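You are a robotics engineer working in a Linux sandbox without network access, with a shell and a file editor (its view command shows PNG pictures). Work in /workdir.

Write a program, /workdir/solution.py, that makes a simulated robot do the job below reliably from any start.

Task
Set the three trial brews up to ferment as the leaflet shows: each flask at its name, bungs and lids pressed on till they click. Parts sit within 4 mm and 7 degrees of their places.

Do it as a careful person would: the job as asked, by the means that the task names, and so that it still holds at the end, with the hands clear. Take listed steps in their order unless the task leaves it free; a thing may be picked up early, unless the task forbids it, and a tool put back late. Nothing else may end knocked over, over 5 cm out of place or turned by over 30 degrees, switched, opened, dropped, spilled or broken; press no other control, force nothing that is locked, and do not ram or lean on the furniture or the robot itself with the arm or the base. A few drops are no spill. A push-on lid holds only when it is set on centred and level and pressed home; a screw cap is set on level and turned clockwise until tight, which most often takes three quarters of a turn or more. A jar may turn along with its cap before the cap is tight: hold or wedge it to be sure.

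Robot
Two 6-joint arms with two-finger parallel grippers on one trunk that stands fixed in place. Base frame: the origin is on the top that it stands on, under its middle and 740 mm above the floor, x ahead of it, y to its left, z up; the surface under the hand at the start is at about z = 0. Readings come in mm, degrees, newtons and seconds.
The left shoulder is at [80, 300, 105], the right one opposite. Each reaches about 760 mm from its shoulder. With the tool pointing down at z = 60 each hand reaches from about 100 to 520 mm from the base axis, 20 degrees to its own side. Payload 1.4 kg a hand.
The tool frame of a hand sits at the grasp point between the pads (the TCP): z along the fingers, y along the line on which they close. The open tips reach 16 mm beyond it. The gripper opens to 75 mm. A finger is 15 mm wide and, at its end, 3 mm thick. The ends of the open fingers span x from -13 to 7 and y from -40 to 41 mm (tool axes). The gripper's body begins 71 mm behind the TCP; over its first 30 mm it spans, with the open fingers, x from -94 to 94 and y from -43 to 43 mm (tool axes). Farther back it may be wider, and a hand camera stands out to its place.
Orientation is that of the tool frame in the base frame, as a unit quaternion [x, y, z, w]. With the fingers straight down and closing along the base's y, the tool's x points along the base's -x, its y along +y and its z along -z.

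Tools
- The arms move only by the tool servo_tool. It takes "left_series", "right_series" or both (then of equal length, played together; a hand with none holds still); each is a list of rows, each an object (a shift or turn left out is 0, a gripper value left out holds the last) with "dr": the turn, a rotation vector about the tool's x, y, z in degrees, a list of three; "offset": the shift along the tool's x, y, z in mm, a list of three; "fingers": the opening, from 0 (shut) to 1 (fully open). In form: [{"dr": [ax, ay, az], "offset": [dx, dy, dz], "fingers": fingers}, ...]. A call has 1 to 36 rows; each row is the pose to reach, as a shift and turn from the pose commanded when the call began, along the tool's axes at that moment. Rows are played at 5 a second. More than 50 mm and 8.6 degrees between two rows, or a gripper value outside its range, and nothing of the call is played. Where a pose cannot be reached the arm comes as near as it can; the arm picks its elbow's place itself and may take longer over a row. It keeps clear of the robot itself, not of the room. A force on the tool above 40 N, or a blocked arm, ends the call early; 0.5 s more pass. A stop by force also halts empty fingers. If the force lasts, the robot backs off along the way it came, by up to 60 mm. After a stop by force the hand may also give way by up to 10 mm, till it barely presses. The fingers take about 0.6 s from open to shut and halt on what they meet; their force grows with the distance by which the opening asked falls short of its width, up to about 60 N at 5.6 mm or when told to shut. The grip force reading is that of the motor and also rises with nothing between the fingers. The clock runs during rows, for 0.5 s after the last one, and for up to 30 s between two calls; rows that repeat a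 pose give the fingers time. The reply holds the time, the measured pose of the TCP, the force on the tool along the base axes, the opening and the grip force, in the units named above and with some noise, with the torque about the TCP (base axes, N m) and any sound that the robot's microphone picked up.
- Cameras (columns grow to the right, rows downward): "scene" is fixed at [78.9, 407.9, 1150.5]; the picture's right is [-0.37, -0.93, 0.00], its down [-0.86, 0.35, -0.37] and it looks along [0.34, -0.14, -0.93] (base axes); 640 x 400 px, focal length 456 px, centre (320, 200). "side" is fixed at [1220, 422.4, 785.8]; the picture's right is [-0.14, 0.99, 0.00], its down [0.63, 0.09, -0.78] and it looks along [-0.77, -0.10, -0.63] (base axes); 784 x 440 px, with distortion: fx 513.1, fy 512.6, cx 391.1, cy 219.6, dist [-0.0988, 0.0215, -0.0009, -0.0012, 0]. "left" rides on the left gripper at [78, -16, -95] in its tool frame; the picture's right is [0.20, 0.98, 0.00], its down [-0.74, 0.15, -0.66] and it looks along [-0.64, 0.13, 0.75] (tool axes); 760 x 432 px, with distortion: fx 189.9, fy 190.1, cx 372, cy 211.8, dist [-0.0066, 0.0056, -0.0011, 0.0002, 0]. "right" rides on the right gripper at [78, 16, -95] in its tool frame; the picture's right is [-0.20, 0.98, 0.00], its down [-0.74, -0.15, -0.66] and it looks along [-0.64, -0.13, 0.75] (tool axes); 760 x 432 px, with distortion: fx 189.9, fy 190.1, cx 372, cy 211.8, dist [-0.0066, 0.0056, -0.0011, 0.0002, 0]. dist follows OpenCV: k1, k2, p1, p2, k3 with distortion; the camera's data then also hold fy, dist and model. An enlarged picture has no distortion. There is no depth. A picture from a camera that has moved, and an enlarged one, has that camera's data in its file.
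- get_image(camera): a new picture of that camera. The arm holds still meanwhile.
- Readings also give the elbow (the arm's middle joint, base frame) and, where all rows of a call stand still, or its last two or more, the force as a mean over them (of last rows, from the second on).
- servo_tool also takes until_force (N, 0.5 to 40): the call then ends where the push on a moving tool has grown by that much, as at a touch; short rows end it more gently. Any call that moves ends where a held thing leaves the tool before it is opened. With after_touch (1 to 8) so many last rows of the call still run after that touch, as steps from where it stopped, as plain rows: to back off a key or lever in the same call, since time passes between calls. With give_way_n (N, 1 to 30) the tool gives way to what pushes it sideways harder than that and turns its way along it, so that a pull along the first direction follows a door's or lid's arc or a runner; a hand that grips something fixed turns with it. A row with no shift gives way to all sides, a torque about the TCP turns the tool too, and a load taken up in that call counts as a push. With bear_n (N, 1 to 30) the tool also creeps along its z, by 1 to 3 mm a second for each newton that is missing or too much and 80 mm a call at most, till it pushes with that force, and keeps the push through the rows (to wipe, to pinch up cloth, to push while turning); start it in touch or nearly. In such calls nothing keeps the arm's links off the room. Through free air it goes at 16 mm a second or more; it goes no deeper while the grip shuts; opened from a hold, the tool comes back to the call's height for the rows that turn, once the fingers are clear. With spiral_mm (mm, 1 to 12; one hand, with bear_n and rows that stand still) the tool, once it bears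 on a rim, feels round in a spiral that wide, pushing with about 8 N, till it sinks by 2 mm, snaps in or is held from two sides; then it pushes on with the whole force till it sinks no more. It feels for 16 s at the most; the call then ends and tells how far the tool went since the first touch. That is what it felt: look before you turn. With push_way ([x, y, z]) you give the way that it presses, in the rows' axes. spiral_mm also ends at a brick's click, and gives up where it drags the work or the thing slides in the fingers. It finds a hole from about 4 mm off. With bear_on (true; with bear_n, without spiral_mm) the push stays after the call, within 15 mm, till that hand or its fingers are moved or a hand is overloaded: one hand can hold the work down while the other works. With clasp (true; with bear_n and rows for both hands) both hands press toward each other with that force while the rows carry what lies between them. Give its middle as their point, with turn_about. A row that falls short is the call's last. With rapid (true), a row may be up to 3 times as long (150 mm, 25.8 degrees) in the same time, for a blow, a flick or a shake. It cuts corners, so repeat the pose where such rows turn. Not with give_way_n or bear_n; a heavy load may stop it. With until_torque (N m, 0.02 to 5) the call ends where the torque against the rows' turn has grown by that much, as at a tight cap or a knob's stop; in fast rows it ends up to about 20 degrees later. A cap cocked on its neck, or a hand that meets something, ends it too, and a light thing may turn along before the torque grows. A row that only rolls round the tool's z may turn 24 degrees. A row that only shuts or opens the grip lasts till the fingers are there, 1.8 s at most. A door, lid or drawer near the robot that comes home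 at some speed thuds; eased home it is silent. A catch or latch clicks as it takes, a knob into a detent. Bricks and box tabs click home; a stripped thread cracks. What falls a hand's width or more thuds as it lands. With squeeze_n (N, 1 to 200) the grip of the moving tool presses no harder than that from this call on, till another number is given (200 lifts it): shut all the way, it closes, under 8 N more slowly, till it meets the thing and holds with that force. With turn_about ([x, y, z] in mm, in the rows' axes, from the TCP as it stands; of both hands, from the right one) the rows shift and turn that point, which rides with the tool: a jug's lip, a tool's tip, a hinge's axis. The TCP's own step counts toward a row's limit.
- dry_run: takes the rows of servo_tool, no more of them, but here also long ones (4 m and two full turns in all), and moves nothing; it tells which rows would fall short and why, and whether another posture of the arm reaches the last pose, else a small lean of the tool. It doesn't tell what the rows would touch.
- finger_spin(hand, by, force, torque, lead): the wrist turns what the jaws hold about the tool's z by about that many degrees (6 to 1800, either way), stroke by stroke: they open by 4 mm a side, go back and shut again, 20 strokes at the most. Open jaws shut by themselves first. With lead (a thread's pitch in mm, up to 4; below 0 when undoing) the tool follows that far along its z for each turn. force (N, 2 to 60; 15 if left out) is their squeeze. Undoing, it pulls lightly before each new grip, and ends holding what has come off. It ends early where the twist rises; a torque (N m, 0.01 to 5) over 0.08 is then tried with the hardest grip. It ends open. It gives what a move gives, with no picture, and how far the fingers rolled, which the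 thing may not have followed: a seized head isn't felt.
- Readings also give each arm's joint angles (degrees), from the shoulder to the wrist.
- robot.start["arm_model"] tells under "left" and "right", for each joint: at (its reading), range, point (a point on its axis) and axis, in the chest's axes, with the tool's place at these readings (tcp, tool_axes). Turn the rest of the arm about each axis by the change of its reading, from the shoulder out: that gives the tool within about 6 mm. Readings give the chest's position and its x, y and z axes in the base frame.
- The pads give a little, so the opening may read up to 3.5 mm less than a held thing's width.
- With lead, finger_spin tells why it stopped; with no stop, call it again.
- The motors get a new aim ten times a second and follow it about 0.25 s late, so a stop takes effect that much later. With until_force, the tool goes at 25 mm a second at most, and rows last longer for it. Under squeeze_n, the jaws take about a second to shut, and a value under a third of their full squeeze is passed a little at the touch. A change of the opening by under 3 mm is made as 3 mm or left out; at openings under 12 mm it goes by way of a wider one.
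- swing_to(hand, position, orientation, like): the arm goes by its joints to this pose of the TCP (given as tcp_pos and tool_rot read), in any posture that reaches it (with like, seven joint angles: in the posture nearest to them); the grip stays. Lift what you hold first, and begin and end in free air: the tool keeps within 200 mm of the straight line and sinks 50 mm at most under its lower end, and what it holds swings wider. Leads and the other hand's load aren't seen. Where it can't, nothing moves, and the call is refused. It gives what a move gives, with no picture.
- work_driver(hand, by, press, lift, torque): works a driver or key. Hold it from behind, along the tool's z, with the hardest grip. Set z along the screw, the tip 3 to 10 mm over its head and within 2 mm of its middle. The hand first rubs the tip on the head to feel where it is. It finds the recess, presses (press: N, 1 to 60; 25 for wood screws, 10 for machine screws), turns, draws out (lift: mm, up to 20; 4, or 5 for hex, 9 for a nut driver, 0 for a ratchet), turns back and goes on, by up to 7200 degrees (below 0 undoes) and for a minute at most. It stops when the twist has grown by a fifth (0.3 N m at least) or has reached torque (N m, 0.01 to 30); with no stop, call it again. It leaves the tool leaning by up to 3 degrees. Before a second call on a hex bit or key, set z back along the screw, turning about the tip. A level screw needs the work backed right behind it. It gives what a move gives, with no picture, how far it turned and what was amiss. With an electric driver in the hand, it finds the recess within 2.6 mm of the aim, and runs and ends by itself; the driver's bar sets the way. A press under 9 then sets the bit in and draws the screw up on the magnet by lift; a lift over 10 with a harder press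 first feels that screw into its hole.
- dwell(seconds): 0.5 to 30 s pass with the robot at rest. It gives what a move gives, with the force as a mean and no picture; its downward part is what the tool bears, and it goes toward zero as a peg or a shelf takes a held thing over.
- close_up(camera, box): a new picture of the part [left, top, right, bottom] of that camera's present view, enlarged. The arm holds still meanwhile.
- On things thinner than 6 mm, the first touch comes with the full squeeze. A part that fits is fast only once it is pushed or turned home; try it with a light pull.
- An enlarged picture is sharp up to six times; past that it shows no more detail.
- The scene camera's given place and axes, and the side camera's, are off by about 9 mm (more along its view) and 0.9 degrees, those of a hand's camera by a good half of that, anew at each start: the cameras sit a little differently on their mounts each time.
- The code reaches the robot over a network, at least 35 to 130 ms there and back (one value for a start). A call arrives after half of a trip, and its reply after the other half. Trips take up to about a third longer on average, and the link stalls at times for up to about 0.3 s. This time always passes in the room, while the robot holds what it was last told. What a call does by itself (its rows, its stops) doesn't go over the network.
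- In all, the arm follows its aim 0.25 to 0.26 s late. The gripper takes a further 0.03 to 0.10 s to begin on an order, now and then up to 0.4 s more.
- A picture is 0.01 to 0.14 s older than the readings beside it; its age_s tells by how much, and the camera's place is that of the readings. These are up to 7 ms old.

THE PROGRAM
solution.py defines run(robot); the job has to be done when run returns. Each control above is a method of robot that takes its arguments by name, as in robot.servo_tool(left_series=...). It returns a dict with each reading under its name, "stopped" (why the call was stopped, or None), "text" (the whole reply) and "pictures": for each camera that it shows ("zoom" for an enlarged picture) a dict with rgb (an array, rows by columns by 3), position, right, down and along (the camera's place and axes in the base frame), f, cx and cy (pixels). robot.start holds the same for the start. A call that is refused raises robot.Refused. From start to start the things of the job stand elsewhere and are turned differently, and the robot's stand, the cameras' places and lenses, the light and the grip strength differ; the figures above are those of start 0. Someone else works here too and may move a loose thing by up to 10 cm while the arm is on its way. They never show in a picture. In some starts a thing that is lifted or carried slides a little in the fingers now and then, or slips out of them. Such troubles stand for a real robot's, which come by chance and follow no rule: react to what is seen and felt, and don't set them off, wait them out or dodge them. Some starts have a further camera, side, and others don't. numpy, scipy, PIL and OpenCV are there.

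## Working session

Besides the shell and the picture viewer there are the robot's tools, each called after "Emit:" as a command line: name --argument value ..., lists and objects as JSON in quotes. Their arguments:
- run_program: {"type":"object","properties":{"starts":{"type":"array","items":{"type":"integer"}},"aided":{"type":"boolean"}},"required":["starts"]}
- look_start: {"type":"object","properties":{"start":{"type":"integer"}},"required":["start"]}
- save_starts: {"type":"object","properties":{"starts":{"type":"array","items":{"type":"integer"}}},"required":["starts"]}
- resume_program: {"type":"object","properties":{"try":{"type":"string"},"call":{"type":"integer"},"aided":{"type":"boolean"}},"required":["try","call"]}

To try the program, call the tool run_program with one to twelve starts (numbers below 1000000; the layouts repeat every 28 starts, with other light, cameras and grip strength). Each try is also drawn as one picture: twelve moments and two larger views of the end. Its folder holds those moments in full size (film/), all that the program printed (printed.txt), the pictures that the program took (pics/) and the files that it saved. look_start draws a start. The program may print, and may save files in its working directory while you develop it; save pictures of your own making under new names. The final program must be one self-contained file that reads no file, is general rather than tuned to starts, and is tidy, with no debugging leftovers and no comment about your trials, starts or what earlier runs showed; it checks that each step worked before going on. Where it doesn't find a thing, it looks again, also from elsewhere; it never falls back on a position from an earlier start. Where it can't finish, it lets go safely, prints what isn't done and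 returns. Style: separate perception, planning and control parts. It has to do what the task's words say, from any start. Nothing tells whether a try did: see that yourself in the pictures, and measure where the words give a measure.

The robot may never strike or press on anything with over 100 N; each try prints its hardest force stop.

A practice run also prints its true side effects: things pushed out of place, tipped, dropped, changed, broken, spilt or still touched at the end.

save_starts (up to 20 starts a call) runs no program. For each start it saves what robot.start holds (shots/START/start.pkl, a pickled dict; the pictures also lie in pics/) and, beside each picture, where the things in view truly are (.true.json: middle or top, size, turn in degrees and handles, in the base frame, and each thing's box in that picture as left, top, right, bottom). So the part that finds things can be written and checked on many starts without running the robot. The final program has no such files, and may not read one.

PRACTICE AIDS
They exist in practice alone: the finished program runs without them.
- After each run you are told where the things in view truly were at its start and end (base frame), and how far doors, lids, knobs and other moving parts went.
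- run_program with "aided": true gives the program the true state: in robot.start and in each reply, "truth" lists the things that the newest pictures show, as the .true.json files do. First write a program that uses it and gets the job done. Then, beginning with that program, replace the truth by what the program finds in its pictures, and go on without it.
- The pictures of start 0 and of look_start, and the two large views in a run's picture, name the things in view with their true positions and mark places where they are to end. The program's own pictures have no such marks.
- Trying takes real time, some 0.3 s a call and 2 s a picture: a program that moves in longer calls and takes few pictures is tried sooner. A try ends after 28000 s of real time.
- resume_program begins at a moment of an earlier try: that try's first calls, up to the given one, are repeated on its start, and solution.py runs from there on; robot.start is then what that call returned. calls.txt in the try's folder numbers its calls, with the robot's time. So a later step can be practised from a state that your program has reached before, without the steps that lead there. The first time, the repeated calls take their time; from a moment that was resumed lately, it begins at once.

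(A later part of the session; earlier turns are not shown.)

```bash
cd /workdir && cat src/f_find.py src/e_eyes.py
```

```text
# ======================================================================================
# PERCEPTION: finding things whose place isn't known
# ======================================================================================

def rim(half_length, half_width, height):
    """Points round a level rectangle."""
    sides = [(x, s * half_width, height) for x in np.linspace(-half_length, half_length, 9) for s in (-1, 1)]
    ends = [(s * half_length, y, height) for y in np.linspace(-0.7, 0.7, 4) * half_width for s in (-1, 1)]
    return np.array(sides + ends)


class Marks:
    """Points in a thing that show its colour, and points just beside it. A round thing's x faces the camera."""

    def __init__(self, material, inside, beside, brightness=(0, 9), oblong=False, bench=0.8):
        """brightness: the least and the most, as a share of the bench's; bench: how much it counts beside it."""
        self.material, self.inside, self.beside = MATERIAL_INDEX[material], np.vstack(inside), np.vstack(beside)
        self.brightness, self.oblong, self.bench = brightness, oblong, bench
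        self.radius = np.hypot(*self.inside[:, :2].T).max()


MARKS = {
    "leaflet": Marks("paper", [rim(203, 90, 4), rim(203, 45, 130), rim(203, 1, 257)],
                     [rim(222, 110, 0), rim(222, 50, 130), rim(210, 0, 282)], (0.4, 9), oblong=True, bench=0),
    "stand": Marks("dark", [rim(192, 30, 20), rim(192, 52, 12)], [rim(216, 72, 12)], (0, 1.15), oblong=True),
    "holder": Marks("wood", [rim(92, 28, 24), rim(60, 28, 10)], [rim(118, 52, 16)], oblong=True),
    "water": Marks("blue", [ring(15, 114), ring(22, 112)], [ring(36, 110, 14)]),
    **{name: Marks(name, [ring(33, 96, 9, 0.45), ring(33, 86, 8, 0.45), ring(33, 20, 4, 0.4)],
                   [ring(48, 10, 8, 0.5), ring(48, 115, 8, 0.5) * (-1, 1, 1)]) for name in BREWS},
    "bung": Marks("red", [ring(10, 27), ring(16, 24)], [ring(29, 20, 14)]),
    "lid": Marks("green", [ring(7, 10), ring(17, 9)], [ring(29, 6, 14)]),
    "float": Marks("yellow", [ring(6, 8, 5), ring(6, 17, 5), ring(6, 26, 5)], [ring(21, 15, 14)]),
}


class Scan:
    """Looks through a whole picture for the colours of things that stand on the bench."""

    AREA = np.stack(np.meshgrid(np.arange(-150, 1050, 7.0), np.arange(-850, 950, 7.0), 0), -1)[:, :, 0]

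    def __init__(self, eyes, camera, ignore=()):
        """Leaves out the robot, and the known things but for those to ignore."""
        self.picture, self.rng = eyes.take(camera), eyes.rng
        self.to_camera, self.eye = inverse(camera.pose), camera.pose[:3, 3]
        self.smooth = cv2.GaussianBlur(self.picture.rgb, (0, 0), 0.6)
        self.bench = likeness(self.smooth, MATERIAL_INDEX["table"])
        brightness = self.smooth.sum(-1)
        self.brightness = brightness / np.median(brightness[self.bench >= min(0.9, self.bench.max())])
        self.covered = np.zeros(brightness.shape, np.uint8)
        hulls, balls = eyes.robot_parts(camera)
        ball = np.vstack([ring(1, 0), ring(0.7, 0.7), ring(0.7, -0.7)])
        for x, y, z, radius in balls:
            self.cover(apply(self.to_camera, radius * ball + (x, y, z)))
        for hull in hulls + [hull for thing in eyes.world.things if thing not in ignore for hull in thing.hulls()]:
            self.cover(apply(self.to_camera, hull.corners))
        self.area = self._bench_area()
        self.tree = KDTree(self.area[:, :2])

    def _bench_area(self):
        """The points of the grid that lie on the bench, in view and not at its very edge."""
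        points = apply(self.to_camera, self.AREA)
        in_view = self.picture.contains(points)
        hue = chroma(self.picture.colours(self.picture.project(points), self.smooth))
        bare = in_view & (np.linalg.norm(hue - MATERIAL_CHROMA[MATERIAL_INDEX["table"]], axis=-1) < 0.04)
        bare = cv2.morphologyEx(np.uint8(bare), cv2.MORPH_OPEN, np.ones((7, 7)), borderValue=0)
        _, labels, stats, _ = cv2.connectedComponentsWithStats(bare)
        sizes = stats[labels, cv2.CC_STAT_AREA] * bare
        bench = np.zeros_like(bare)
        if sizes.any():
            cv2.fillConvexPoly(bench, cv2.convexHull(cv2.findNonZero(np.uint8(sizes > 0.15 * sizes.max()))), 1)
        return self.AREA[in_view & (cv2.erode(bench, np.ones((5, 5))) > 0)]

    def cover(self, corners):
        """Leaves out a convex solid, given in the camera's axes."""
        if corners[:, 2].min() > 15:
            cv2.fillConvexPoly(self.covered, cv2.convexHull(np.int32(self.picture.project(corners).round())), 1)

    def _maps(self, marks):
        """For each pixel: how well it suits the thing, how well its surroundings, and whether it is seen."""
        own = likeness(self.smooth, marks.material) ** 2
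        own *= (self.brightness > marks.brightness[0]) & (self.brightness < marks.brightness[1])
        maps = np.dstack([own, (1 - marks.bench * (1 - self.bench)) * (1 - own), np.ones_like(own)])
        maps[self.covered > 0] = maps[[0, -1]] = maps[:, [0, -1]] = 0
        return np.float32(maps)

    def _sample(self, maps, points, spots):
        """The means of the maps over points, for each spot (x, y, yaw)."""
        placed = np.einsum("nij,mj->nmi", turn(2, spots[:, 2]), points) + spots[:, None] * (1, 1, 0)
        return self.picture.colours(self.picture.project(apply(self.to_camera, placed)), maps).mean(1)

    def _scores(self, maps, marks, spots):
        if not marks.oblong:
            spots[:, 2] = np.arctan2(self.eye[1] - spots[:, 1], self.eye[0] - spots[:, 0])
        inside, beside = self._sample(maps, marks.inside, spots), self._sample(maps, marks.beside, spots)
        scores = inside[:, 0] / (0.3 + 0.7 * inside[:, 2]) * beside[:, 1] / (0.2 + 0.8 * beside[:, 2])
        return scores * np.isfinite(self.tree.query(spots[:, :2], distance_upper_bound=0.4 * marks.radius + 8)[0])

    def candidates(self, kind, most):
        """The likeliest poses of a kind of thing, in the camera's axes and best first."""
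        marks = MARKS[kind]
        maps = self._maps(marks)
        if not len(self.area):
            return []
        seeds = self.area[self._sample(maps, np.array([(0, 0, marks.inside[:, 2].mean())]), self.area)[:, 0] > 0.3]
        if not len(seeds):
            return []
        scatter = np.array([0.3 * marks.radius + 3, 0.3 * marks.radius + 3, 0.5])
        spots = self.rng.choice(seeds, min(8 * len(seeds), 20000 if marks.oblong else 5000))
        spots[:, 2] = self.rng.uniform(0, np.pi, len(spots))
        spots += turn(2, spots[:, 2])[..., 0] * marks.radius * self.rng.uniform(-0.8, 0.8, (len(spots), 1))
        for shrink in (1, 0.6, 0.35, 0.2, 0.1, 0.05, 0):
            scores = self._scores(maps, marks, spots)
            leaders = self._apart(spots, scores, 0.5 * marks.radius + 10, 2 * most + 8)
            best, best_scores = spots[leaders], scores[leaders]
            spots = np.repeat(best, 150 if marks.oblong else 30, axis=0)
            spots = np.vstack([best, spots + shrink * scatter * self.rng.standard_normal(spots.shape)])
        return [self.to_camera @ upright((*best[k, :2], 0), best[k, 2])
                for k in self._apart(best, best_scores, marks.radius + 12, most) if best_scores[k] > 0.12]

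    @staticmethod
    def _apart(spots, scores, apart, most):
        kept, scores = [], scores.copy()
        while len(kept) < most and scores.max() > -1:
            kept.append(int(scores.argmax()))
            scores[np.linalg.norm(spots[:, :2] - spots[kept[-1], :2], axis=1) < apart] = -2
        return kept


class Finder:
    """Puts the things of the job into the world, and finds those again that have left their place."""

    COUNTS = {"stand": 1, "holder": 1, "bung": 3, "lid": 2, "float": 2, "water": 1, "leaflet": 1,
              "plum": 1, "cider": 1, "ginger": 1, "cup": 2, "tube": 1}
    ON_BENCH = spread((60, 60, 0.3), (0.1, 0.1, 30))

    def __init__(self, eyes):
        self.eyes, self.world = eyes, eyes.world

    def missing(self):
        return [kind for kind, count in self.COUNTS.items() if len(self.world.all(kind)) < count]

    def search(self, camera):
        """Adds what the camera shows of the things that are still missing."""
        scan = Scan(self.eyes, camera)
        for kind in [kind for kind in self.missing() if kind in MARKS]:
            for seen in scan.candidates(kind, self.COUNTS[kind] + 3):
                if kind not in self.missing():
                    break
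                found, sighting = self._confirm(camera, kind, camera.pose @ seen)
                if found in self.missing():
                    thing = self.world.add(Body(found, frame()), self.ON_BENCH)
                    self.world.things.append(thing)
                    self._stand_at(thing, camera, sighting)
                    for hull in thing.shape.hulls:
                        scan.cover(apply(sighting.pose, hull.corners))
        if self.world.all("holder"):
            self._search_holder(camera, self.world.one("holder"))

    def strayed(self, camera, picture):
        """The things on the bench whose colour is missing where the picture should show it."""
        hidden, eye, strays = self.eyes.hidden_test(camera), camera.pose[:3, 3], []
        for thing in self.world.things:
            if thing.parent is None and thing.kind in MARKS and thing.kind != "leaflet":
                marks, pose = MARKS[thing.kind], thing.pose
                x, y, _ = eye - pose[:3, 3]
                points = apply(pose if marks.oblong else upright(pose[:3, 3], np.arctan2(y, x)), marks.inside)
                shown = camera.sees(points) & ~hidden(thing, points)
                size = marks.radius * picture.focal[0] / np.linalg.norm(eye - pose[:3, 3])
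                if shown.mean() > 0.6 and size > 2:
                    colours = picture.colours(picture.project(apply(inverse(camera.pose), points[shown]))[None])
                    if likeness(colours, marks.material).mean() < 0.35:
                        strays.append(thing)
        return strays

    def find_again(self, thing, camera):
        """Looks for a thing on the bench, beginning near where it was."""
        riders = [other for other in self.world.things if other.root is thing]
        found = [camera.pose @ seen for seen in Scan(self.eyes, camera, riders).candidates(thing.kind, 4)]
        for pose in sorted(found, key=lambda pose: np.linalg.norm(pose[:2, 3] - thing.pose[:2, 3])):
            kind, sighting = self._confirm(camera, thing.kind, pose, riders)
            if kind == thing.kind:
                self._stand_at(thing, camera, sighting)
                return True
        return False

    def _stand_at(self, thing, camera, sighting):
        pose = camera.pose @ sighting.pose
        self.world.reset(thing, upright(pose[:3, 3] * (1, 1, 0), yaw_of(pose)), None, self.ON_BENCH)
        self.eyes.believe(camera, thing, sighting)

    def _occupied(self, kind, pose, ignore=()):
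        foot = apply(pose, SHAPES[kind].middle * (1, 1, 0) + (0, 0, 6))
        return any(hull.distance(foot) < 0 for thing in self.world.things if thing not in ignore
                   and thing.kind != "leaflet" for hull in thing.hulls())

    def _fit(self, camera, picture, kind, pose, sigmas, ignore=()):
        hidden, view = self.eyes.hidden_test(camera, ignore), camera.pose
        return EdgeFit(picture, SHAPES[kind], inverse(view) @ pose, np.diag(sigmas ** 2),
                       lambda points: hidden(None, apply(view, points)), self.eyes.rng).best()

    def _confirm(self, camera, kind, pose, ignore=()):
        """What a close-up shows where a kind of thing seems to stand: its kind and sighting, or (None, None)."""
        marks, kinds = MARKS[kind], BREWS if kind in BREWS else (kind,)
        slack = 4 + 0.1 * marks.radius
        box = camera.box_round(apply(pose, SHAPES[kind].corners), 3 * slack)
        if box is None or self._occupied(kind, pose, ignore):
            return None, None
        picture, sigmas = self.eyes.take(camera, box), spread((slack, slack, 10), (1.2, 1.2, 4))
        fits = [(kind, self._fit(camera, picture, kind, pose @ upright((0, 0, 0), yaw), sigmas, ignore))
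                for kind in kinds for yaw in ((0, np.pi) if marks.oblong else (0,))]
        fits = [(kind, sighting) for kind, sighting in fits if sighting and sighting.quality > Eyes.GOOD
                and not self._occupied(kind, camera.pose @ sighting.pose, ignore)]
        return max(fits, key=lambda fit: fit[1].quality, default=(None, None))

    def _search_holder(self, camera, holder):
        """The cups stand in their seats, and the tube in its socket, turned any way."""
        wanted = [("cup", [upright(seat)]) for seat in CUP_SEATS]
        wanted.append(("tube", [upright(TUBE_SEAT, yaw) for yaw in np.arange(12) * np.pi / 6]))
        for kind, guesses in wanted:
            if any(np.linalg.norm(thing.local[:3, 3] - guesses[0][:3, 3]) < 20 for thing in self.world.all(kind)):
                continue
            corners = np.concatenate([apply(holder.pose @ guess, SHAPES[kind].corners) for guess in guesses])
            picture = self.eyes.close_up(camera, [holder], corners)
            if picture is None:
                continue
            fits = [self._fit(camera, picture, kind, holder.pose @ guess, spread(2.5, (1.5, 1.5, 12)))
                    for guess in guesses]
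            best = max(filter(None, fits), key=lambda fit: fit.quality * min(fit.count, 70), default=None)
            if best is not None and best.quality > Eyes.GOOD:
                local = upright(guesses[0][:3, 3], yaw_of(inverse(holder.pose) @ camera.pose @ best.pose))
                thing = self.world.add(Body(kind, local, holder), spread((0.7, 0.7, 0.5), (1, 1, 5)))
                self.world.things.append(thing)
                self.eyes.believe(camera, thing, best)


# ======================================================================================
# PERCEPTION: taking pictures and reading things from them
# ======================================================================================

class Camera(Body):
    """A fixed camera, or one that rides on a hand."""

    def __init__(self, name, data, hand):
        self.lens = Picture(data)
        self.mount = self.lens.pose if hand is None else inverse(hand.kinematics.forward(hand.read)) @ self.lens.pose
        self.balance = np.ones(3)
        super().__init__(name, self.mount, hand)

    def sees(self, points):
        return self.lens.contains(apply(inverse(self.pose), points))

    def box_round(self, points, margin):
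        """The part of the view that holds these points, with a margin in mm; None if it has none of them."""
        points = apply(inverse(self.pose), points)
        points = points[points[:, 2] > 15]
        if not self.lens.contains(points).any():
            return None
        pixels, pad = self.lens.project(points), margin * self.lens.focal / points[:, 2:]
        low, high = np.maximum((pixels - pad).min(0), 0), np.minimum((pixels + pad).max(0), self.lens.size)
        half = np.maximum(high - low, self.lens.size / 6) / 2
        middle = np.clip((low + high) / 2, half, self.lens.size - half)
        return [int(v) for v in (*(middle - half), *(middle + half))]


class Group:
    """Several bodies as one shape, in the axes of the first."""

    def __init__(self, bodies, hidden):
        self.bodies, self.hidden = bodies, hidden
        self.poses = [inverse(bodies[0].pose) @ body.pose for body in bodies]

    def outline(self, eye):
        parts = []
        for body, pose in zip(self.bodies, self.poses):
            part = body.shape.outline(apply(inverse(pose), eye))
            part = part.pick(part.seen & ~self.hidden(body, apply(body.pose, part.points)))
            parts.append(Outline(apply(pose, part.points), part.tangents @ pose[:3, :3].T,
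                                 part.inward @ pose[:3, :3].T, part.inner, part.outer, True))
        return Outline.join(parts)


class Eyes:
    """Takes pictures and feeds what they show into the world's filter."""

    GOOD = 0.42          # the share of a thing's edges that must be found
    ENOUGH = {"bung": 0.46, "float": 0.5, "lid": 0.42, "cup": 0.48, **dict.fromkeys(VESSELS, 0.36)}

    def __init__(self, link, world):
        self.link, self.world = link, world
        self.rng = np.random.default_rng(0)
        self.cameras = {}
        for name in link.start["pictures"]:
            hand, data = world.hands.get(name), link.call("get_image", camera=name)["pictures"][name]
            doubt = spread((3, 3, 6), 0.5) if hand else spread((6, 6, 12), 0.8)
            self.cameras[name] = world.add(Camera(name, data, hand), doubt)
        self.fixed = [camera for camera in self.cameras.values() if camera.parent is None]
        self.overhead = min(self.fixed, key=lambda camera: camera.pose[2, 2])

    def take(self, camera, box=None):
        if box is None:
            data = self.link.call("get_image", camera=camera.kind)["pictures"][camera.kind]
        else:
            data = self.link.call("close_up", camera=camera.kind, box=box)["pictures"]["zoom"]
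        picture, hand = Picture(data, camera.balance), camera.parent
        if hand is not None:
            read = hand.kinematics.inverse(picture.pose @ inverse(camera.mount))
            if np.abs(read - hand.read).max() < 1.5 * DEG:
                self.world.set_posture(hand, read)
        return picture

    # ---------------------------------------------------------------- what hides what

    def robot_parts(self, camera):
        """The robot as hulls and balls, less what lies round this camera."""
        hulls, balls = list(MAST), []
        for hand in self.world.hands.values():
            pose = hand.pose
            hulls += [hull.moved(pose) for hull in finger_hulls(hand.opening) + [GRIPPER_BODY]]
            hulls += foot_hulls(hand.kinematics)
            balls.append(hand.balls(hand.posture))
            if camera.parent is not hand:
                own = camera_balls(hand.kinematics)
                balls.append(np.c_[apply(pose, own[:, :3]), own[:, 3]])
        return hulls, np.concatenate(balls)

    def hidden_test(self, camera, ignore=()):
        """A function that tells which points of a body the camera can't see for other things."""
        eye = camera.pose[:3, 3]
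        robot_hulls, balls = self.robot_parts(camera)
        things = {thing: thing.hulls() for thing in self.world.things if thing not in ignore}
        margin = 0.5 if camera.parent else 3.0

        def hidden(body, points):
            length = np.linalg.norm(points - eye, axis=1)
            rays = (points - eye) / length[:, None]
            along = np.clip(rays @ (balls[:, :3] - eye).T, 0, length[:, None])
            out = (np.linalg.norm(eye + along[..., None] * rays[:, None] - balls[:, :3], axis=2) < balls[:, 3]).any(1)
            for hull in robot_hulls:
                out |= hull.hides(points, eye, margin)
            for thing, hulls in things.items():
                if thing is not body:
                    touching = body is not None and (thing is body.parent or thing.parent is body)
                    for hull in hulls:
                        out |= hull.hides(points, eye, -0.3 if touching else 1.0)
            return out

        return hidden

    def in_view(self, camera, body):
        """The share of a body's edges that the camera would see now."""
        outline = body.shape.outline(apply(inverse(body.pose), camera.pose[:3, 3]))
        points = apply(body.pose, outline.points[outline.seen])
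        return np.mean(camera.sees(points) & ~self.hidden_test(camera)(body, points)) if len(points) else 0.0

    # ---------------------------------------------------------------- measuring

    def sight(self, camera, picture, body, shape=None, slack=spread(0.4, 0.4)):
        """Fits a body to a picture, without believing it yet."""
        expected, _ = self.world.relation(body, camera)
        covariance = self.world.doubt(body, camera) + np.diag(slack ** 2)
        test, pose = self.hidden_test(camera), camera.pose

        def hidden(points):
            return np.zeros(len(points), bool) if shape else test(body, apply(pose, points))

        fits = [EdgeFit(picture, looks, expected, covariance, hidden, self.rng).best()
                for looks in ([shape] if shape else body.looks)]
        return max(filter(None, fits), key=lambda fit: fit.quality, default=None)

    def believe(self, camera, body, sighting, floor=None):
        """Takes a sighting in, with the errors that a picture has beyond its noise."""
        middle = np.zeros(3) if body.shape is None else body.shape.middle
        ray = apply(inverse(sighting.pose), np.zeros(3)) - middle
        errors = np.diag((spread(0.15, 0.35) if floor is None else floor) ** 2)
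        errors[:3, :3] += np.outer(ray, ray) * 0.003 ** 2
        about_middle = adjoint(frame(middle))
        errors = about_middle @ errors @ about_middle.T
        information = np.linalg.solve(np.eye(6) + sighting.information @ errors, sighting.information)
        return self.world.observe(body, camera, sighting.pose, information, sighting.twist, limit=6.5)

    def measure(self, camera, picture, body):
        """Measures a body where it is thought to be, if it shows plainly."""
        sighting = self.sight(camera, picture, body)
        return sighting is not None and sighting.quality > 0.5 and self.believe(camera, body, sighting)

    def track(self, camera, picture, body, slack):
        """Measures a body that may have shifted by about slack since it was last seen."""
        near = self.sight(camera, picture, body)
        far = self.sight(camera, picture, body, slack=np.maximum(slack, spread(2.5, 1)))
        known, enough = near.quality if near else 0, self.ENOUGH.get(body.kind, self.GOOD)
        if known > enough and (far is None or far.quality < known + 0.08) and self.believe(camera, body, near):
            return True
        if far is None or far.quality < max(enough, self.GOOD):
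            return False
        self.world.loosen(body, slack)
        if camera.parent is not None and not body.held:
            self.world.shake(camera.parent)
        return self.believe(camera, body, far)

    def close_up(self, camera, bodies, points=None):
        """A picture that just holds these bodies, or these points on them."""
        if points is None:
            points = np.concatenate([apply(body.pose, body.shape.corners) for body in bodies])
        doubt = max(np.sqrt(np.diag(self.world.doubt(body, camera))[:3].max()) for body in bodies)
        box = camera.box_round(points, 5 + 2.5 * doubt)
        return None if box is None else self.take(camera, box)

    def look(self, camera, bodies, slack=None):
        """Measures in one close-up those of the bodies that are in view; gives those that were seen."""
        bodies = [body for body in bodies if self.in_view(camera, body) > 0.15]
        picture = self.close_up(camera, bodies) if bodies else None
        return [body for body in bodies if picture is not None
                and self.track(camera, picture, body, body.slack if slack is None else slack)]

    def look_round(self, camera, picture):
        """Measures the things that stand in the camera's whole view, which calibrates it and its arm."""
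        eye = camera.pose[:3, 3]
        near = [thing for thing in self.world.things if thing.kind != "leaflet" and not thing.held
                and thing.shape.size / np.linalg.norm(apply(thing.pose, thing.shape.middle) - eye) > 0.1
                and self.in_view(camera, thing) > 0.3]
        near.sort(key=lambda thing: -thing.shape.size)
        if near and np.diag(self.world.doubt(near[0], camera))[3:].max() > DEG ** 2:
            sighting = self.sight(camera, picture, near[0], Group(near, self.hidden_test(camera)))
            if sighting is None or sighting.quality < 0.35:
                return []
            self.believe(camera, near[0], sighting, spread(3, 0.7))
        return [thing for thing in near if self.measure(camera, picture, thing)]

    def sees_float(self, camera, cup):
        """Whether a float shows in a cup's mouth; None if the camera can't look in."""
        if not self.look(camera, [cup]):
            return None
        eye, top = apply(inverse(cup.pose), camera.pose[:3, 3]), FLOAT_SEAT[2] + SHAPES["float"].height
        points = np.vstack([ring(2, top), ring(5, top)])
        at_rim = points + (eye - points) * (cup.shape.height - top) / (eye[2] - top)
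        points = apply(cup.pose, points[np.hypot(at_rim[:, 0], at_rim[:, 1]) < 12])
        lids = [thing for thing in self.world.things if thing.parent is cup]
        points = points[~self.hidden_test(camera, lids)(cup, points)]
        if len(points) < 5:
            return None
        picture = self.close_up(camera, [cup])
        colours = picture.colours(picture.project(apply(inverse(camera.pose), points))[None])
        return bool(likeness(colours, MATERIAL_INDEX["yellow"]).mean() > 0.4)

    # ---------------------------------------------------------------- setting the cameras up

    def balance_colours(self, camera, picture):
        """Takes out the camera's colour cast, judging by the bench between the robot's feet and ahead."""
        points = self.rng.uniform((60, -350, 0), (560, 500, 0), (4000, 3))
        points = points[camera.sees(points)]
        points = points[~self.hidden_test(camera)(None, points)] if self.world.things else points
        if len(points) < 50:
            return
        colours = picture.colours(picture.project(apply(inverse(camera.pose), points))[None])[0]
        bench = np.array(MATERIALS["table"][0], float)
        miss = np.linalg.norm(chroma(colours) - chroma(bench), axis=1)
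        colour = np.median(colours[miss <= np.percentile(miss, 40)], axis=0)
        for _ in range(3):
            colour = np.median(colours[np.linalg.norm(chroma(colours) - chroma(colour), axis=1) < 0.04], axis=0)
        gain = bench / colour
        camera.balance = camera.balance * np.clip(gain / gain.mean(), 0.75, 1.33)

    def find_fingers(self, camera):
        """Measures how a hand camera sits, from the open fingers in its picture."""
        hand, shape = camera.parent, open_fingers_shape()
        picture = self.take(camera, camera.box_round(apply(hand.pose, shape.corners), 10))
        expected, _ = self.world.relation(hand, camera)
        sighting = EdgeFit(picture, shape, expected, self.world.doubt(hand, camera),
                           lambda points: np.zeros(len(points), bool), self.rng).best()
        return sighting is not None and sighting.quality > 0.55 and self.believe(camera, hand, sighting, spread(0.5, 0.8))
```

```bash
cd /workdir && cat src/d_world.py src/g_plan.py tools/debug.py
```

```text
# ======================================================================================
# PERCEPTION: what is known about arms, cameras and things, and how well
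# ======================================================================================

def spread(shift, angle_deg):
    """Six standard deviations of a pose; each argument is one number or three."""
    return np.r_[np.broadcast_to(shift, 3), np.broadcast_to(angle_deg, 3) * DEG]


class Body:
    """A thing or a camera, with its pose in the axes of its parent (None is the base)."""

    def __init__(self, kind, local, parent=None):
        self.kind, self.local, self.parent = kind, local, parent
        self.shape = SHAPES.get(kind)
        self.block = None

    @property
    def pose(self):
        return self.local if self.parent is None else self.parent.pose @ self.local

    @property
    def held(self):
        return isinstance(self.parent, Hand)

    @property
    def root(self):
        """The thing at the bottom of the stack that it is in."""
        return self.parent.root if isinstance(self.parent, Body) else self

    @property
    def slack(self):
        """How far it may shift between two looks: it slides in a grip, on the bench, or wobbles in a seat."""
        if self.held:
            return spread(3, 5)
        return spread((3, 3, 0.1), (0.1, 0.1, 1)) if self.parent is None else spread((1.5, 1.5, 0.5), 1.5)

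    @property
    def looks(self):
        """The shapes that it may have now: a rubber bung gives in a grip."""
        share = (self.parent.opening + 1.2) / self.shape.size if self.kind == "bung" and self.held else 1
        return [self.shape] + [Squashed(self.shape, self.local[1, :3], max(share, 0.8))] * bool(share < 0.97)

    def hulls(self):
        pose = self.pose
        return [hull.moved(pose) for hull in self.shape.hulls]

    def jacobian(self, size):
        """How the errors in the filter move this body, in its own axes."""
        out = np.zeros((6, size))
        if self.parent is not None:
            out += adjoint(inverse(self.local)) @ self.parent.jacobian(size)
        out[:, self.block] += np.eye(6)
        return out

    def correct(self, step):
        self.local = self.local @ twist_to_frame(step)


class Hand:
    """Where a tool truly is. The arm's foot is a little off, and each joint departs from its reading
    by an offset, by flex and play that follow the motor's torque, and by a wobble."""

    DOUBT = np.array([[0.1, 1, 1, 3, 1.5, 1.5], [0.02, 0.02, 0.02, 0.3, 0.5, 0.5], [0.15, 0.12, 0.12, 0.25, 0.15, 0.15],
                      [0.06, 0.04, 0.04, 0.08, 0.1, 0.1]]) * DEG
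    USUAL = np.array([[0] * 6, [-0.02, -0.02, -0.02, -0.3, -0.5, -0.5], [-0.14, -0.14, -0.14, -0.1, -0.05, -0.05],
                      [0] * 6]) * DEG
    shape = None

    def __init__(self, side):
        self.side, self.kinematics = side, Kinematics(side)
        self.foot = Body("foot", frame(self.kinematics.base))
        self.errors = self.USUAL.copy()
        self.read, self.command = np.zeros(6), np.zeros(6)
        self.opening = OPEN
        self.block = None

    def causes(self, read, lag):
        stiffness = self.kinematics.STIFFNESS
        torque = stiffness * lag - self.kinematics.gravity_torque(read)
        return np.array([np.ones(6), torque, np.tanh(torque / (0.1 * DEG * stiffness)), np.ones(6)])

    def departure(self, read, lag):
        """The true joint angles less the read ones, with the motors aiming lag ahead."""
        return (self.causes(read, lag) * self.errors).sum(0)

    @property
    def misplacement(self):
        return self.foot.pose @ frame(-self.kinematics.base)

    @property
    def posture(self):
        return self.read + self.departure(self.read, self.command - self.read)

    @property
    def pose(self):
        return self.misplacement @ self.kinematics.forward(self.posture)

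    def posture_for(self, poses):
        return self.kinematics.inverse(inverse(self.misplacement) @ poses)

    def room(self, postures):
        """How far the joints are from their limits, truly and as read."""
        return np.minimum(self.kinematics.room(postures), self.kinematics.room(postures - self.errors[0]))

    def balls(self, postures):
        balls = link_balls(self.kinematics, postures)
        balls[..., :3] = apply(self.misplacement, balls[..., :3])
        return balls

    def jacobian(self, size):
        posture = self.posture
        tool = self.kinematics.forward(posture)
        own_axes = np.kron(np.eye(2), tool[:3, :3].T) @ self.kinematics.jacobian(posture)
        out = adjoint(inverse(tool) @ frame(self.kinematics.base)) @ self.foot.jacobian(size)
        out[:, self.block] = np.hstack([own_axes * cause for cause in self.causes(self.read, self.command - self.read)])
        return out

    def correct(self, step):
        self.errors += step.reshape(self.errors.shape)


class World:
    """A Kalman filter over all bodies and hands."""

    def __init__(self):
        self.covariance = np.zeros((0, 0))
        self.members, self.things = [], []
        self.fence, self.berth = None, 0.0          # berth: a further margin that the robot wants round itself
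        self.hands = {side: self.add(Hand(side), Hand.DOUBT.ravel()) for side in ("left", "right")}
        for hand in self.hands.values():
            self.add(hand.foot, spread((12, 12, 6), (1, 1, 1.5)))

    def add(self, member, sigmas):
        size = len(self.covariance)
        member.block = slice(size, size + len(sigmas))
        self.covariance = np.pad(self.covariance, (0, len(sigmas)))
        self.members.append(member)
        self.loosen(member, sigmas)
        return member

    def all(self, *kinds):
        return [thing for thing in self.things if thing.kind in kinds]

    def one(self, kind):
        return self.all(kind)[0]

    def carried(self, hand):
        return next((thing for thing in self.things if thing.parent is hand), None)

    def loosen(self, member, sigmas):
        self.covariance[member.block, member.block] += np.diag(np.square(sigmas))

    def shake(self, hand):
        """The joints may have settled otherwise in their play."""
        self.loosen(hand, np.r_[np.zeros(18), np.full(6, 0.15 * DEG)])

    def reset(self, body, local, parent, sigmas):
        """Forgets where a body was."""
        body.local, body.parent = local, parent
        self.covariance[body.block, :] = self.covariance[:, body.block] = 0
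        self.loosen(body, sigmas)

    def relation(self, body, reference):
        """The body's pose in the axes of reference, and how the filter's errors move it."""
        size = len(self.covariance)
        if reference is None:
            return body.pose, body.jacobian(size)
        pose = inverse(reference.pose) @ body.pose
        return pose, body.jacobian(size) - adjoint(inverse(pose)) @ reference.jacobian(size)

    def doubt(self, body, reference):
        """The covariance of the body's pose relative to reference, in the body's axes."""
        jacobian = self.relation(body, reference)[1]
        return jacobian @ self.covariance @ jacobian.T

    def attach(self, body, parent):
        """From now on the body moves with parent."""
        change = np.eye(len(self.covariance))
        body.local, change[body.block] = self.relation(body, parent)
        body.parent = parent
        self.covariance = change @ self.covariance @ change.T

    def set_posture(self, hand, read):
        """Takes a new reading; the wobble is forgotten as far as the joints have moved."""
        travel = np.abs(read - hand.read)
        keep = np.exp(-(travel + 0.3 * travel.max()) / (5 * DEG))
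        rows = np.arange(hand.block.stop - 6, hand.block.stop)
        hand.read = read
        hand.errors[-1] *= keep
        self.covariance[rows, :] *= keep[:, None]
        self.covariance[:, rows] *= keep
        self.covariance[rows, rows] += (1 - keep ** 2) * Hand.DOUBT[-1] ** 2

    def observe(self, body, reference, pose, information, twist=np.zeros(6), limit=np.inf):
        """Takes in that the body lies at pose (moved by twist) in the axes of reference.

        Refuses, and gives False, if that is more than limit standard deviations from what is known.
        """
        values, vectors = np.linalg.eigh((information + information.T) / 2)
        whiten = (vectors * np.sqrt(np.maximum(values, 0))).T
        total = np.zeros(len(self.covariance))
        for turn_number in range(3):
            believed, jacobian = self.relation(body, reference)
            miss = whiten @ (twist - frame_to_twist(inverse(pose) @ believed))
            effect = whiten @ jacobian
            weight = np.linalg.inv(effect @ self.covariance @ effect.T + np.eye(6))
            if turn_number == 0 and miss @ weight @ miss > limit ** 2:
                return False
            gain = self.covariance @ effect.T @ weight
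            step = gain @ (miss + effect @ total) - total
            total += step
            for member in self.members:
                member.correct(step[member.block])
        self.covariance -= gain @ effect @ self.covariance
        self.covariance = (self.covariance + self.covariance.T) / 2
        return True

    def settle(self, thing, seat):
        """Takes in that a thing sits on a seat."""
        place = seat.pose if seat.base is None else inverse(seat.base.pose) @ seat.pose
        sigmas = spread((seat.play, seat.play, 0.3), (0.4, 0.4, 60))
        self.observe(thing, seat.base, upright(place[:3, 3], yaw_of(thing.local)), np.diag(sigmas ** -2))


# ======================================================================================
# PLANNING: clearance
# ======================================================================================

class Fence:
    """The area that the arms keep over: where things and robot stood at first, and some way round,
    but not behind the leaflet, where there may be a wall."""

    def __init__(self, world):
        feet = [hull.corners for hand in world.hands.values() for hull in foot_hulls(hand.kinematics)]
        points = np.concatenate(feet + [apply(thing.pose, thing.shape.corners) for thing in world.things])
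        self.lines = lines = ConvexHull(points[:, :2]).equations
        allowance = 250.0
        if world.all("leaflet") and world.all("stand"):
            across = world.one("leaflet").pose[:2, 1]
            back = across * np.sign(across @ (world.one("leaflet").pose[:2, 3] - world.one("stand").pose[:2, 3]))
            allowance = np.where(lines[:, :2] @ back > 0.85, 25.0, allowance)
        self.normals, self.offsets = lines[:, :2], lines[:, 2] - allowance

    def on_bench(self, points):
        """Whether there is surely bench under each point."""
        return (points[:, :2] @ self.lines[:, :2].T + self.lines[:, 2]).max(1) < -30

    def gaps(self, balls):
        return -((balls[..., :2] @ self.normals.T + self.offsets).max(-1) + balls[..., 3]).max(-1)


class Clearance:
    """How near an arm comes to everything else, for batches of tool poses."""

    FAR = 40.0
    FINGER_SKIN = [(s, hull.skin(14)) for s, hull in FINGER_HULLS]
    BODY_SKIN = GRIPPER_BODY.skin(28)

    def __init__(self, world, hand, opening, places=None, close=(), load=None, alone=False):
        """places: poses that some things are to be taken at (None: gone); close: things that the
        fingertips, like the table, may come up to; load: points of a held thing in tool axes;
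        alone: whether the other arm will have made way."""
        self.hand, self.fence, self.berth, places = hand, world.fence, world.berth, places or {}
        fingers = np.concatenate([points + (0, s * opening / 2, 0) for s, points in self.FINGER_SKIN])
        points = np.concatenate([fingers, self.BODY_SKIN] + ([] if load is None else [load]))
        self.tool = np.concatenate([np.c_[points, np.zeros(len(points))], camera_balls(hand.kinematics)])
        count = len(self.tool) + len(LINK_BALLS)
        self.sparse = np.r_[0:len(self.tool) - 6:6, len(self.tool) - 6:count]
        self.tips = np.zeros(count, bool)
        self.tips[:len(fingers)] = bool(close) & (fingers[:, 2] > -45)
        whole, tool_only = np.ones(count, bool), np.arange(count) < len(self.tool)
        self.things, self.guarded = [(hull, whole) for hull in MAST], [(hull, whole) for hull in MAST]
        for thing in world.things:
            pose = places.get(thing, thing.pose)
            if pose is not None and (thing in places or thing.parent is not hand):
                self.things += [(hull.moved(pose), ~(self.tips & (thing in close))) for hull in thing.shape.hulls]
        other = next(other for other in world.hands.values() if other is not hand)
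        for owner, exposed in ((hand, tool_only), (other, whole)):
            self.things += [(hull, exposed) for hull in foot_hulls(owner.kinematics)]
            self.guarded += [(hull, exposed) for hull in keep_out(owner.kinematics)]
        self.other_links = link_balls(other.kinematics, other.read)[None, :1 if alone else None]
        if not alone:
            tool = Hull(np.concatenate([fingers, self.BODY_SKIN, camera_balls(other.kinematics)[:, :3]]))
            self.things.append((tool.moved(other.pose), whole))
            self.guarded.append((tool.moved(other.kinematics.forward(other.read)), whole))

    def _balls(self, poses, links):
        tool = self.tool[:, :3] @ poses[:, :3, :3].transpose(0, 2, 1) + poses[:, None, :3, 3]
        tool = np.concatenate([tool, np.broadcast_to(self.tool[:, 3:], tool.shape[:2] + (1,))], -1)
        return np.concatenate([tool, links], 1)

    def true_gaps(self, postures):
        """The least gap to things, bench and fence."""
        balls = self._balls(self.hand.misplacement @ self.hand.kinematics.forward(postures), self.hand.balls(postures))
        gaps = [self._hull_gaps(balls, self.things), (balls[:, ~self.tips, 2] - balls[:, ~self.tips, 3]).min(1)]
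        return np.min(gaps + ([self.fence.gaps(balls[:, self.sparse])] if self.fence else []), axis=0)

    def guarded_gaps(self, postures):
        """The least gap to what the robot itself keeps clear of; it goes by its readings."""
        kinematics, readings = self.hand.kinematics, postures - self.hand.errors[0]
        links = link_balls(kinematics, readings)
        balls = self._balls(kinematics.forward(readings), links)
        return np.min([self._hull_gaps(balls, self.guarded),
                       self._ball_gaps(balls[:, self.sparse[:-len(LINK_BALLS)]], links[:, :5]) - 10,
                       self._ball_gaps(balls[:, self.sparse], self.other_links) - 30], axis=0) - self.berth

    def _hull_gaps(self, balls, obstacles):
        centres, radii = np.ascontiguousarray(balls.transpose(2, 0, 1)[:3]), balls[0, :, 3]
        lows, highs = centres - radii - self.FAR, centres + radii + self.FAR
        lowest, highest, gaps = lows.min(2), highs.max(2), np.full(len(balls), self.FAR)
        for hull, exposed in obstacles:
            low, high = hull.corners.min(0)[:, None], hull.corners.max(0)[:, None]
            poses = np.flatnonzero(((lowest < high) & (highest > low)).all(0))
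            near = ((lows[:, poses] < high[..., None]) & (highs[:, poses] > low[..., None])).all(0) & exposed
            rows, columns = np.nonzero(near)
            np.minimum.at(gaps, poses[rows], hull.distance(balls[poses[rows], columns, :3]) - radii[columns])
        return gaps

    @staticmethod
    def _ball_gaps(some, others):
        apart = np.linalg.norm(some[:, :, None, :3] - others[:, None, :, :3], axis=-1)
        return (apart - some[:, :, None, 3] - others[:, None, :, 3]).min((1, 2))

    def judge(self, poses, push=0.0):
        """The gap and the joints' room at each pose; both are below 0 where it can't be reached.

        push: a downward force for which the motors must be able to aim ahead.
        """
        postures = self.hand.posture_for(poses)
        gaps, room = np.full(len(poses), -1.0), self.hand.room(postures)
        reached = np.flatnonzero(room > 0)
        for batch in (reached[k:k + 200] for k in range(0, len(reached), 200)):
            gaps[batch] = np.minimum(self.true_gaps(postures[batch]), self.guarded_gaps(postures[batch]))
            if push:
                aims = np.array([q + self.hand.kinematics.lag_for(q, -push * UP) for q in postures[batch]])
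                room[batch] = np.minimum(room[batch], self.hand.room(aims) + 2 * DEG)
                gaps[batch] = np.minimum(gaps[batch], self.guarded_gaps(aims))
        return gaps, room


# ======================================================================================
# PLANNING: ways through the air
# ======================================================================================

class Router:
    """Finds a way for a tool that stays about as level as it is at the way's ends.

    A stance is (bearing, radius, height, heading less bearing, pitch, bank), seen from the arm's foot.
    """

    SCALE = np.array([400.0, 1, 1, 220, 220, 220])
    GAP = 22.0

    def __init__(self, clearance, rng, sway):
        """sway: how far the pitch may stray on the way."""
        self.clearance, self.rng, self.sway = clearance, rng, sway
        self.foot = clearance.hand.kinematics.base

    def stance(self, pose):
        x, y, z = pose[:3, 3] - self.foot
        bearing, (heading, pitch, bank) = np.arctan2(y, x), tool_angles(pose)
        return np.array([bearing, np.hypot(x, y), z, wrap(heading - bearing), pitch, bank])

    def poses(self, stances):
        bearing, radius, height, swing, pitch, bank = stances.T
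        positions = np.c_[radius * np.cos(bearing), radius * np.sin(bearing), height] + self.foot
        return frame(positions, tool_rotation(bearing + swing, pitch, bank))

    def line(self, start, end, step):
        count = int(np.linalg.norm((end - start) * self.SCALE) / step) + 1
        return start + np.linspace(0, 1, count + 1)[:, None] * (end - start)

    def free(self, stances):
        """Near the way's ends, no more gap and room are asked for than the ends have."""
        gaps, room = self.clearance.judge(self.poses(stances))
        away = np.linalg.norm((stances[:, None] - self.ends) * self.SCALE, axis=-1)
        wanted_gap = np.minimum((self.end_gaps - 1.5 + 0.15 * away).min(1), self.gap)
        wanted_room = np.minimum((self.end_room - DEG + 0.02 * DEG * away).min(1), 3 * DEG)
        return (gaps >= wanted_gap) & (room >= wanted_room)

    def passable(self, start, end):
        return self.free(self.line(start, end, 14)).all()

    def way(self, start, end):
        """The corners of a free way between two poses, as stances."""
        self.ends = np.array([self.stance(start), self.stance(end)])
        self.end_gaps, self.end_room = self.clearance.judge(self.poses(self.ends))
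        for self.gap, count in ((self.GAP, 300), (self.GAP, 900), (0.5 * self.GAP, 1200)):
            if self.passable(*self.ends):
                return self.ends
            corners = self._search(np.vstack([self.ends, self._samples(count)]))
            if corners is not None:
                return self._straighten(corners)
        raise Failure("there is no free way for the arm")

    def _samples(self, count):
        share = np.clip(self.rng.uniform(-0.35, 1.35, (3 * count, 1)), 0, 1)
        scatter = self.rng.standard_normal((3 * count, 6)) * self.rng.uniform(0.1, 1, (3 * count, 1))
        stances = self.ends[0] + share * (self.ends[1] - self.ends[0]) + scatter * (0.35, 130, 0, 0.4, 0.35, 0)
        stances[:, 2] += np.abs(scatter[:, 2]) * 170
        stances[:, 4] = np.clip(stances[:, 4], self.ends[:, 4].min() - self.sway, self.ends[:, 4].max() + self.sway)
        stances = stances[self.clearance.hand.room(self.clearance.hand.posture_for(self.poses(stances))) > 0][:count]
        return stances[self.free(stances)]

    def _search(self, nodes):
        """The shortest and lowest way over a graph whose edges are tested only when they are wanted."""
        scaled = nodes * self.SCALE
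        lengths = np.linalg.norm(scaled[:, None] - scaled, axis=-1)
        linked = lengths <= np.sort(lengths, axis=1)[:, [min(14, len(nodes) - 1)]]
        linked[:2] |= lengths[:2] < 200
        costs = lengths * (1 + (nodes[:, None, 2] + nodes[:, 2]) / 600) * (linked | linked.T)
        passed = set()
        for _ in range(250):
            before = dijkstra(costs, indices=1, return_predecessors=True)[1]
            if before[0] < 0:
                return None
            route = [0]
            while route[-1] != 1:
                route.append(before[route[-1]])
            for a, b in itertools.pairwise(route):
                if (a, b) not in passed and not self.passable(nodes[a], nodes[b]):
                    costs[a, b] = costs[b, a] = 0
                    break
                passed.add((a, b))
            else:
                return nodes[route]
        return None

    def _straighten(self, corners):
        kept = [0]
        while kept[-1] < len(corners) - 1:
            kept.append(next(k for k in range(len(corners) - 1, kept[-1], -1)
                             if k == kept[-1] + 1 or self.passable(corners[kept[-1]], corners[k])))
        return corners[kept]




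# ---- development only ----
import pickle, time, traceback, os
np.set_printoptions(precision=1, suppress=True, linewidth=200)
_LOG = open('log.txt', 'w'); _T0 = time.time(); _DEPTH = [0]; _NOTES = []
def log(*a): print(' ' * _DEPTH[0] + ' '.join(str(x) for x in a), file=_LOG, flush=True)
class Spy:
    def __init__(s, robot): s.r = robot; s.start = robot.start; s.Refused = robot.Refused; s.n = 0; s.t = 0; s.truth = robot.start.get('truth'); s.last = robot.start; s.wait = 0
    def __getattr__(s, name):
        def call(**kw):
            s.n += 1; t = time.time(); r = getattr(s.r, name)(**kw); s.wait += time.time() - t
            if 'time_s' in r: s.t = r['time_s']; s.last = r
            if r.get('truth'): s.truth = r['truth']
            odd = [l for l in r.get('text', '').split('\n') if any(w in l.lower() for w in ('heard', 'short', 'stopped', 'left the'))]
            if odd: log('!!', s.n, odd)
            return r
        return call
def _name(x):
    if isinstance(x, Body): return x.kind
    if isinstance(x, Seat): return 'on ' + (x.base.kind if x.base else 'bench')
    if isinstance(x, (list, tuple)) and x and isinstance(x[0], Body): return '+'.join(b.kind for b in x)
    if isinstance(x, list) and x and isinstance(x[0], tuple): return ' '.join(a + ':' + b[:2] for a, b in x)
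    if isinstance(x, (str, int, bool, Exception)): return str(x)
    if isinstance(x, float): return f'{x:.2f}'
    if isinstance(x, Grip): return f'h{np.degrees(x.heading):.0f}/p{np.degrees(tool_angles(x.tool)[1]):.0f}'
    return ''
def trace(cls, name, after=None):
    f = getattr(cls, name)
    def g(self, *a, **k):
        if after is None: log(f'[{SPY.n} t{SPY.t:.0f}]', name, *([self.hand.side[0].upper()] if cls is Handler else []), *[_name(x) for x in a]); _DEPTH[0] += 1
        try: r = f(self, *a, **k)
        except Failure as e:
            if not hasattr(e, 'logged'): e.logged = 1; log('FAIL', name, e); _NOTES.append(f'{SPY.n} {name}: {str(e)[:70]}')
            raise
        finally:
            if after is None: _DEPTH[0] -= 1
        if after: after(self, r, *a, **k)
        return r
    setattr(cls, name, g)
def _miss(name):
    def f(self, r, goal, *a, **k):
        h = self.hand; log(f'[{SPY.n}]', name, 'miss', h.pose[:3, 3] - goal[:3, 3], 'z', round(h.pose[2, 3], 1))
    return f
trace(Arm, 'glide', _miss('glide')); trace(Arm, 'come_in', _miss('come_in'))
trace(Arm, 'bear', lambda s, r, push, *a, **k: log(f'[{SPY.n}] bear', round(float(push[2]), 1), s.hand.pose[:3, 3], 'F', SPY.last[s.side + '_force']))
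trace(Arm, 'shut', lambda s, r, *a: log(f'[{SPY.n}] shut', s.hand.opening, SPY.last[s.side + '_finger_force']))
_Q = []; _MOVES = []; QUIET = False
_play = Arm._play
def play(self, commands, *a, **k):
    before = self.hand.read.copy(); held = self.world.carried(self.hand); prev = self.hand.command.copy()
    r = _play(self, commands, *a, **k)
    _MOVES.append(dict(n=SPY.n, side=self.side, before=before, read=self.hand.read.copy(), cmds=np.vstack([prev, commands]), push=self.push.copy(), held=held and held.kind, bias=self.bias.copy(), by=traceback.extract_stack()[-2].name))
    return r
Arm._play = play
_sight = Eyes.sight
def sight(self, *a, **k):
    s = _sight(self, *a, **k); _Q.append('-' if s is None else f'{s.quality * 100:.0f}'); return s
Eyes.sight = sight
_LINE = []; _SEAT = [None]
def _tracked(self, ok, camera, picture, body, slack): _LINE.append(f"{body.kind}{'' if ok else ' NO'} {'/'.join(_Q[-2:])}")
trace(Eyes, 'track', _tracked)
_HEAD = [0]
def _hf(seat, b):
    if b.held: _HEAD[0] = tool_angles(b.parent.pose)[0]
    return turn(2, -_HEAD[0]) @ seat.pose[:3, :3]
def _looked(self, r, camera, bodies, slack=None):
    if _LINE:
        b, seat = bodies[-1], _SEAT[0]
        where = (('off', *(seat.offsets(b) @ _hf(seat, b).T), 'tilt', np.degrees(_hf(seat, b) @ (inverse(seat.pose) @ b.pose)[:3, 2])[:2]) if seat is not None and b not in seat.bases else ('at', b.local[:3, 3], 'tilt', round(np.degrees(tilt_of(b.pose)), 1)))
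        log(f'[{SPY.n}]', camera.kind, ', '.join(_LINE), *where, *(['w', b.parent.opening] if b.held else []))
    _LINE.clear()
trace(Eyes, 'look', _looked)
trace(Eyes, 'look_round', lambda s, r, camera, picture: log(f'[{SPY.n}] round', camera.kind, ''.join(b.kind[:2] + ' ' for b in r)))
trace(Eyes, 'find_fingers', lambda s, r, camera: log('fingers', camera.kind, r))
trace(Eyes, 'sees_float', lambda s, r, *a: log('float seen', r))
trace(Finder, '_fit', lambda s, r, camera, picture, kind, pose, *a: log(f'[{SPY.n}] fit', kind, pose[:2, 3].round(), None if r is None else (round(float(r.quality), 2), r.count)))
trace(Finder, 'search', lambda s, r, camera: log('missing', s.missing()))
trace(Finder, 'strayed', lambda s, r, camera, picture: r and log('strayed', camera.kind, [(b.kind, b.pose[:2, 3].round()) for b in r]))
trace(Finder, 'find_again', lambda s, r, thing, camera: log('again', camera.kind, thing.kind, r, thing.pose[:2, 3]))
def _true(thing): return [(t['name'][-5:], [int(v) for v in t['centre']], int(t['yaw'])) for t in SPY.truth or [] if np.linalg.norm(np.array(t['centre'][:2]) - thing.pose[:2, 3]) < 45]
_put = Handler.put
def put(self, seat):
    _SEAT[0] = seat; thing = self.load
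    try: return _put(self, seat)
    finally:
        _SEAT[0] = None
        if SPY.truth: log('true', _true(thing))
Handler.put = put
trace(Planner, 'leaving', lambda s, r, hand, thing, seat: thing.held and log('leaving', round(r.score.max(), 2), _name(r.best(thing))))
trace(Job, 'choose', lambda s, r, *a: log('chose', r[0], round(r[1].score, 2), r[1].thing.pose[:2, 3]))
for _n in ('park', 'take', 'put', '_lower', '_fasten', '_let_go'): trace(Handler, _n)
for _n in ('survey', 'place', 'recover', 'find'): trace(Job, _n)
class _P(pickle.Pickler):
    def persistent_id(s, o):
        if o is SPY: return 'robot'
        for k, v in SHAPES.items():
            if o is v: return 'shape:' + k
        if isinstance(o, type) and globals().get(o.__name__) is o: return 'class:' + o.__name__
        if isinstance(o, np.ndarray) and o.ndim == 3 and o.shape[0] > 100: return 'none'
class _U(pickle.Unpickler):
    def persistent_load(s, p): return SPY if p == 'robot' else None if p == 'none' else SHAPES[p[6:]] if p[:6] == 'shape:' else globals()[p[6:]]
_JOB = []
def _save(self, r, *a):
    with open(f'ck_{SPY.n}.pkl', 'wb') as f: _P(f).dump(self)
    log(f'== checkpoint {SPY.n} placed {len(self.placed)} real {time.time() - _T0:.0f} wait {SPY.wait:.0f}'); _JOB[:] = [self]
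    if STOP is not None and len(self.placed) >= STOP: Job.leave = lambda s: None; raise SystemExit
trace(Job, 'survey', _save); trace(Job, 'place', _save)
def _verdict():
    T = SPY.get_image(camera='scene')['truth']; of = lambda n: [t for t in T if n in t['name']]
    st = of('stand')[0]; S = inverse(upright((*st['centre'][:2], 0), st['yaw'] * DEG)); out = []
    def rel(t, x, z): return ','.join(f'{v:.0f}' for v in apply(S, t['centre']) - (x, 6, z)).replace('-0', '0') + (f'/t{t["tilt"]}' if t['tilt'] else '')
    for v, n, z in (('cider', 'cider', 85.5), ('plum', 'plum', 85.5), ('ginger', 'ginger', 85.5), ('water', 'jar', 65.5)):
        x = WELLS[v][0]; out.append(v[:2].upper() + ' ' + ' '.join(rel(t, x, z) for t in of(n)))
        for k, z in (('bung', 161), ('cup', 195), ('lid', 235)):
            out += [k[0] + rel(t, x, z) for t in of(k) if np.hypot(*(apply(S, t['centre'])[:2] - (x, 6))) < 20]
    return ' '.join(out) + ' TUBE ' + ' '.join(rel(t, 108.7, 142) for t in of('tube'))
_run = run
def run(robot):
    global SPY
    SPY = Spy(robot)
    try:
        if RESUME:
            SPY.n = int(RESUME.split('_')[-1][:-4]); job = _U(open(RESUME, 'rb')).load()
            for H in job.handlers.values(): H.clicks = job.link.clicks; job.world.__dict__.setdefault('berth', 0.)
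            (EXTRA or Job.work)(job); job.leave()
        else: _run(SPY)
    except SystemExit: pass
    except Exception: log(''.join(l for l in traceback.format_exc().splitlines(True) if ', in g' not in l and '^^' not in l and 'r = f(' not in l)); print(traceback.format_exc().strip().split('\n')[-1])
    if SPY.truth:
        try: print(_verdict())
        except Exception as e: print('no verdict', repr(e))
    pickle.dump(_MOVES, open('moves.pkl', 'wb'))
    print(f'placed {len(_JOB[0].placed) if _JOB else 0} calls {SPY.n} sim {SPY.t:.0f} real {time.time() - _T0:.0f} wait {SPY.wait:.0f}', _NOTES[:8])
```

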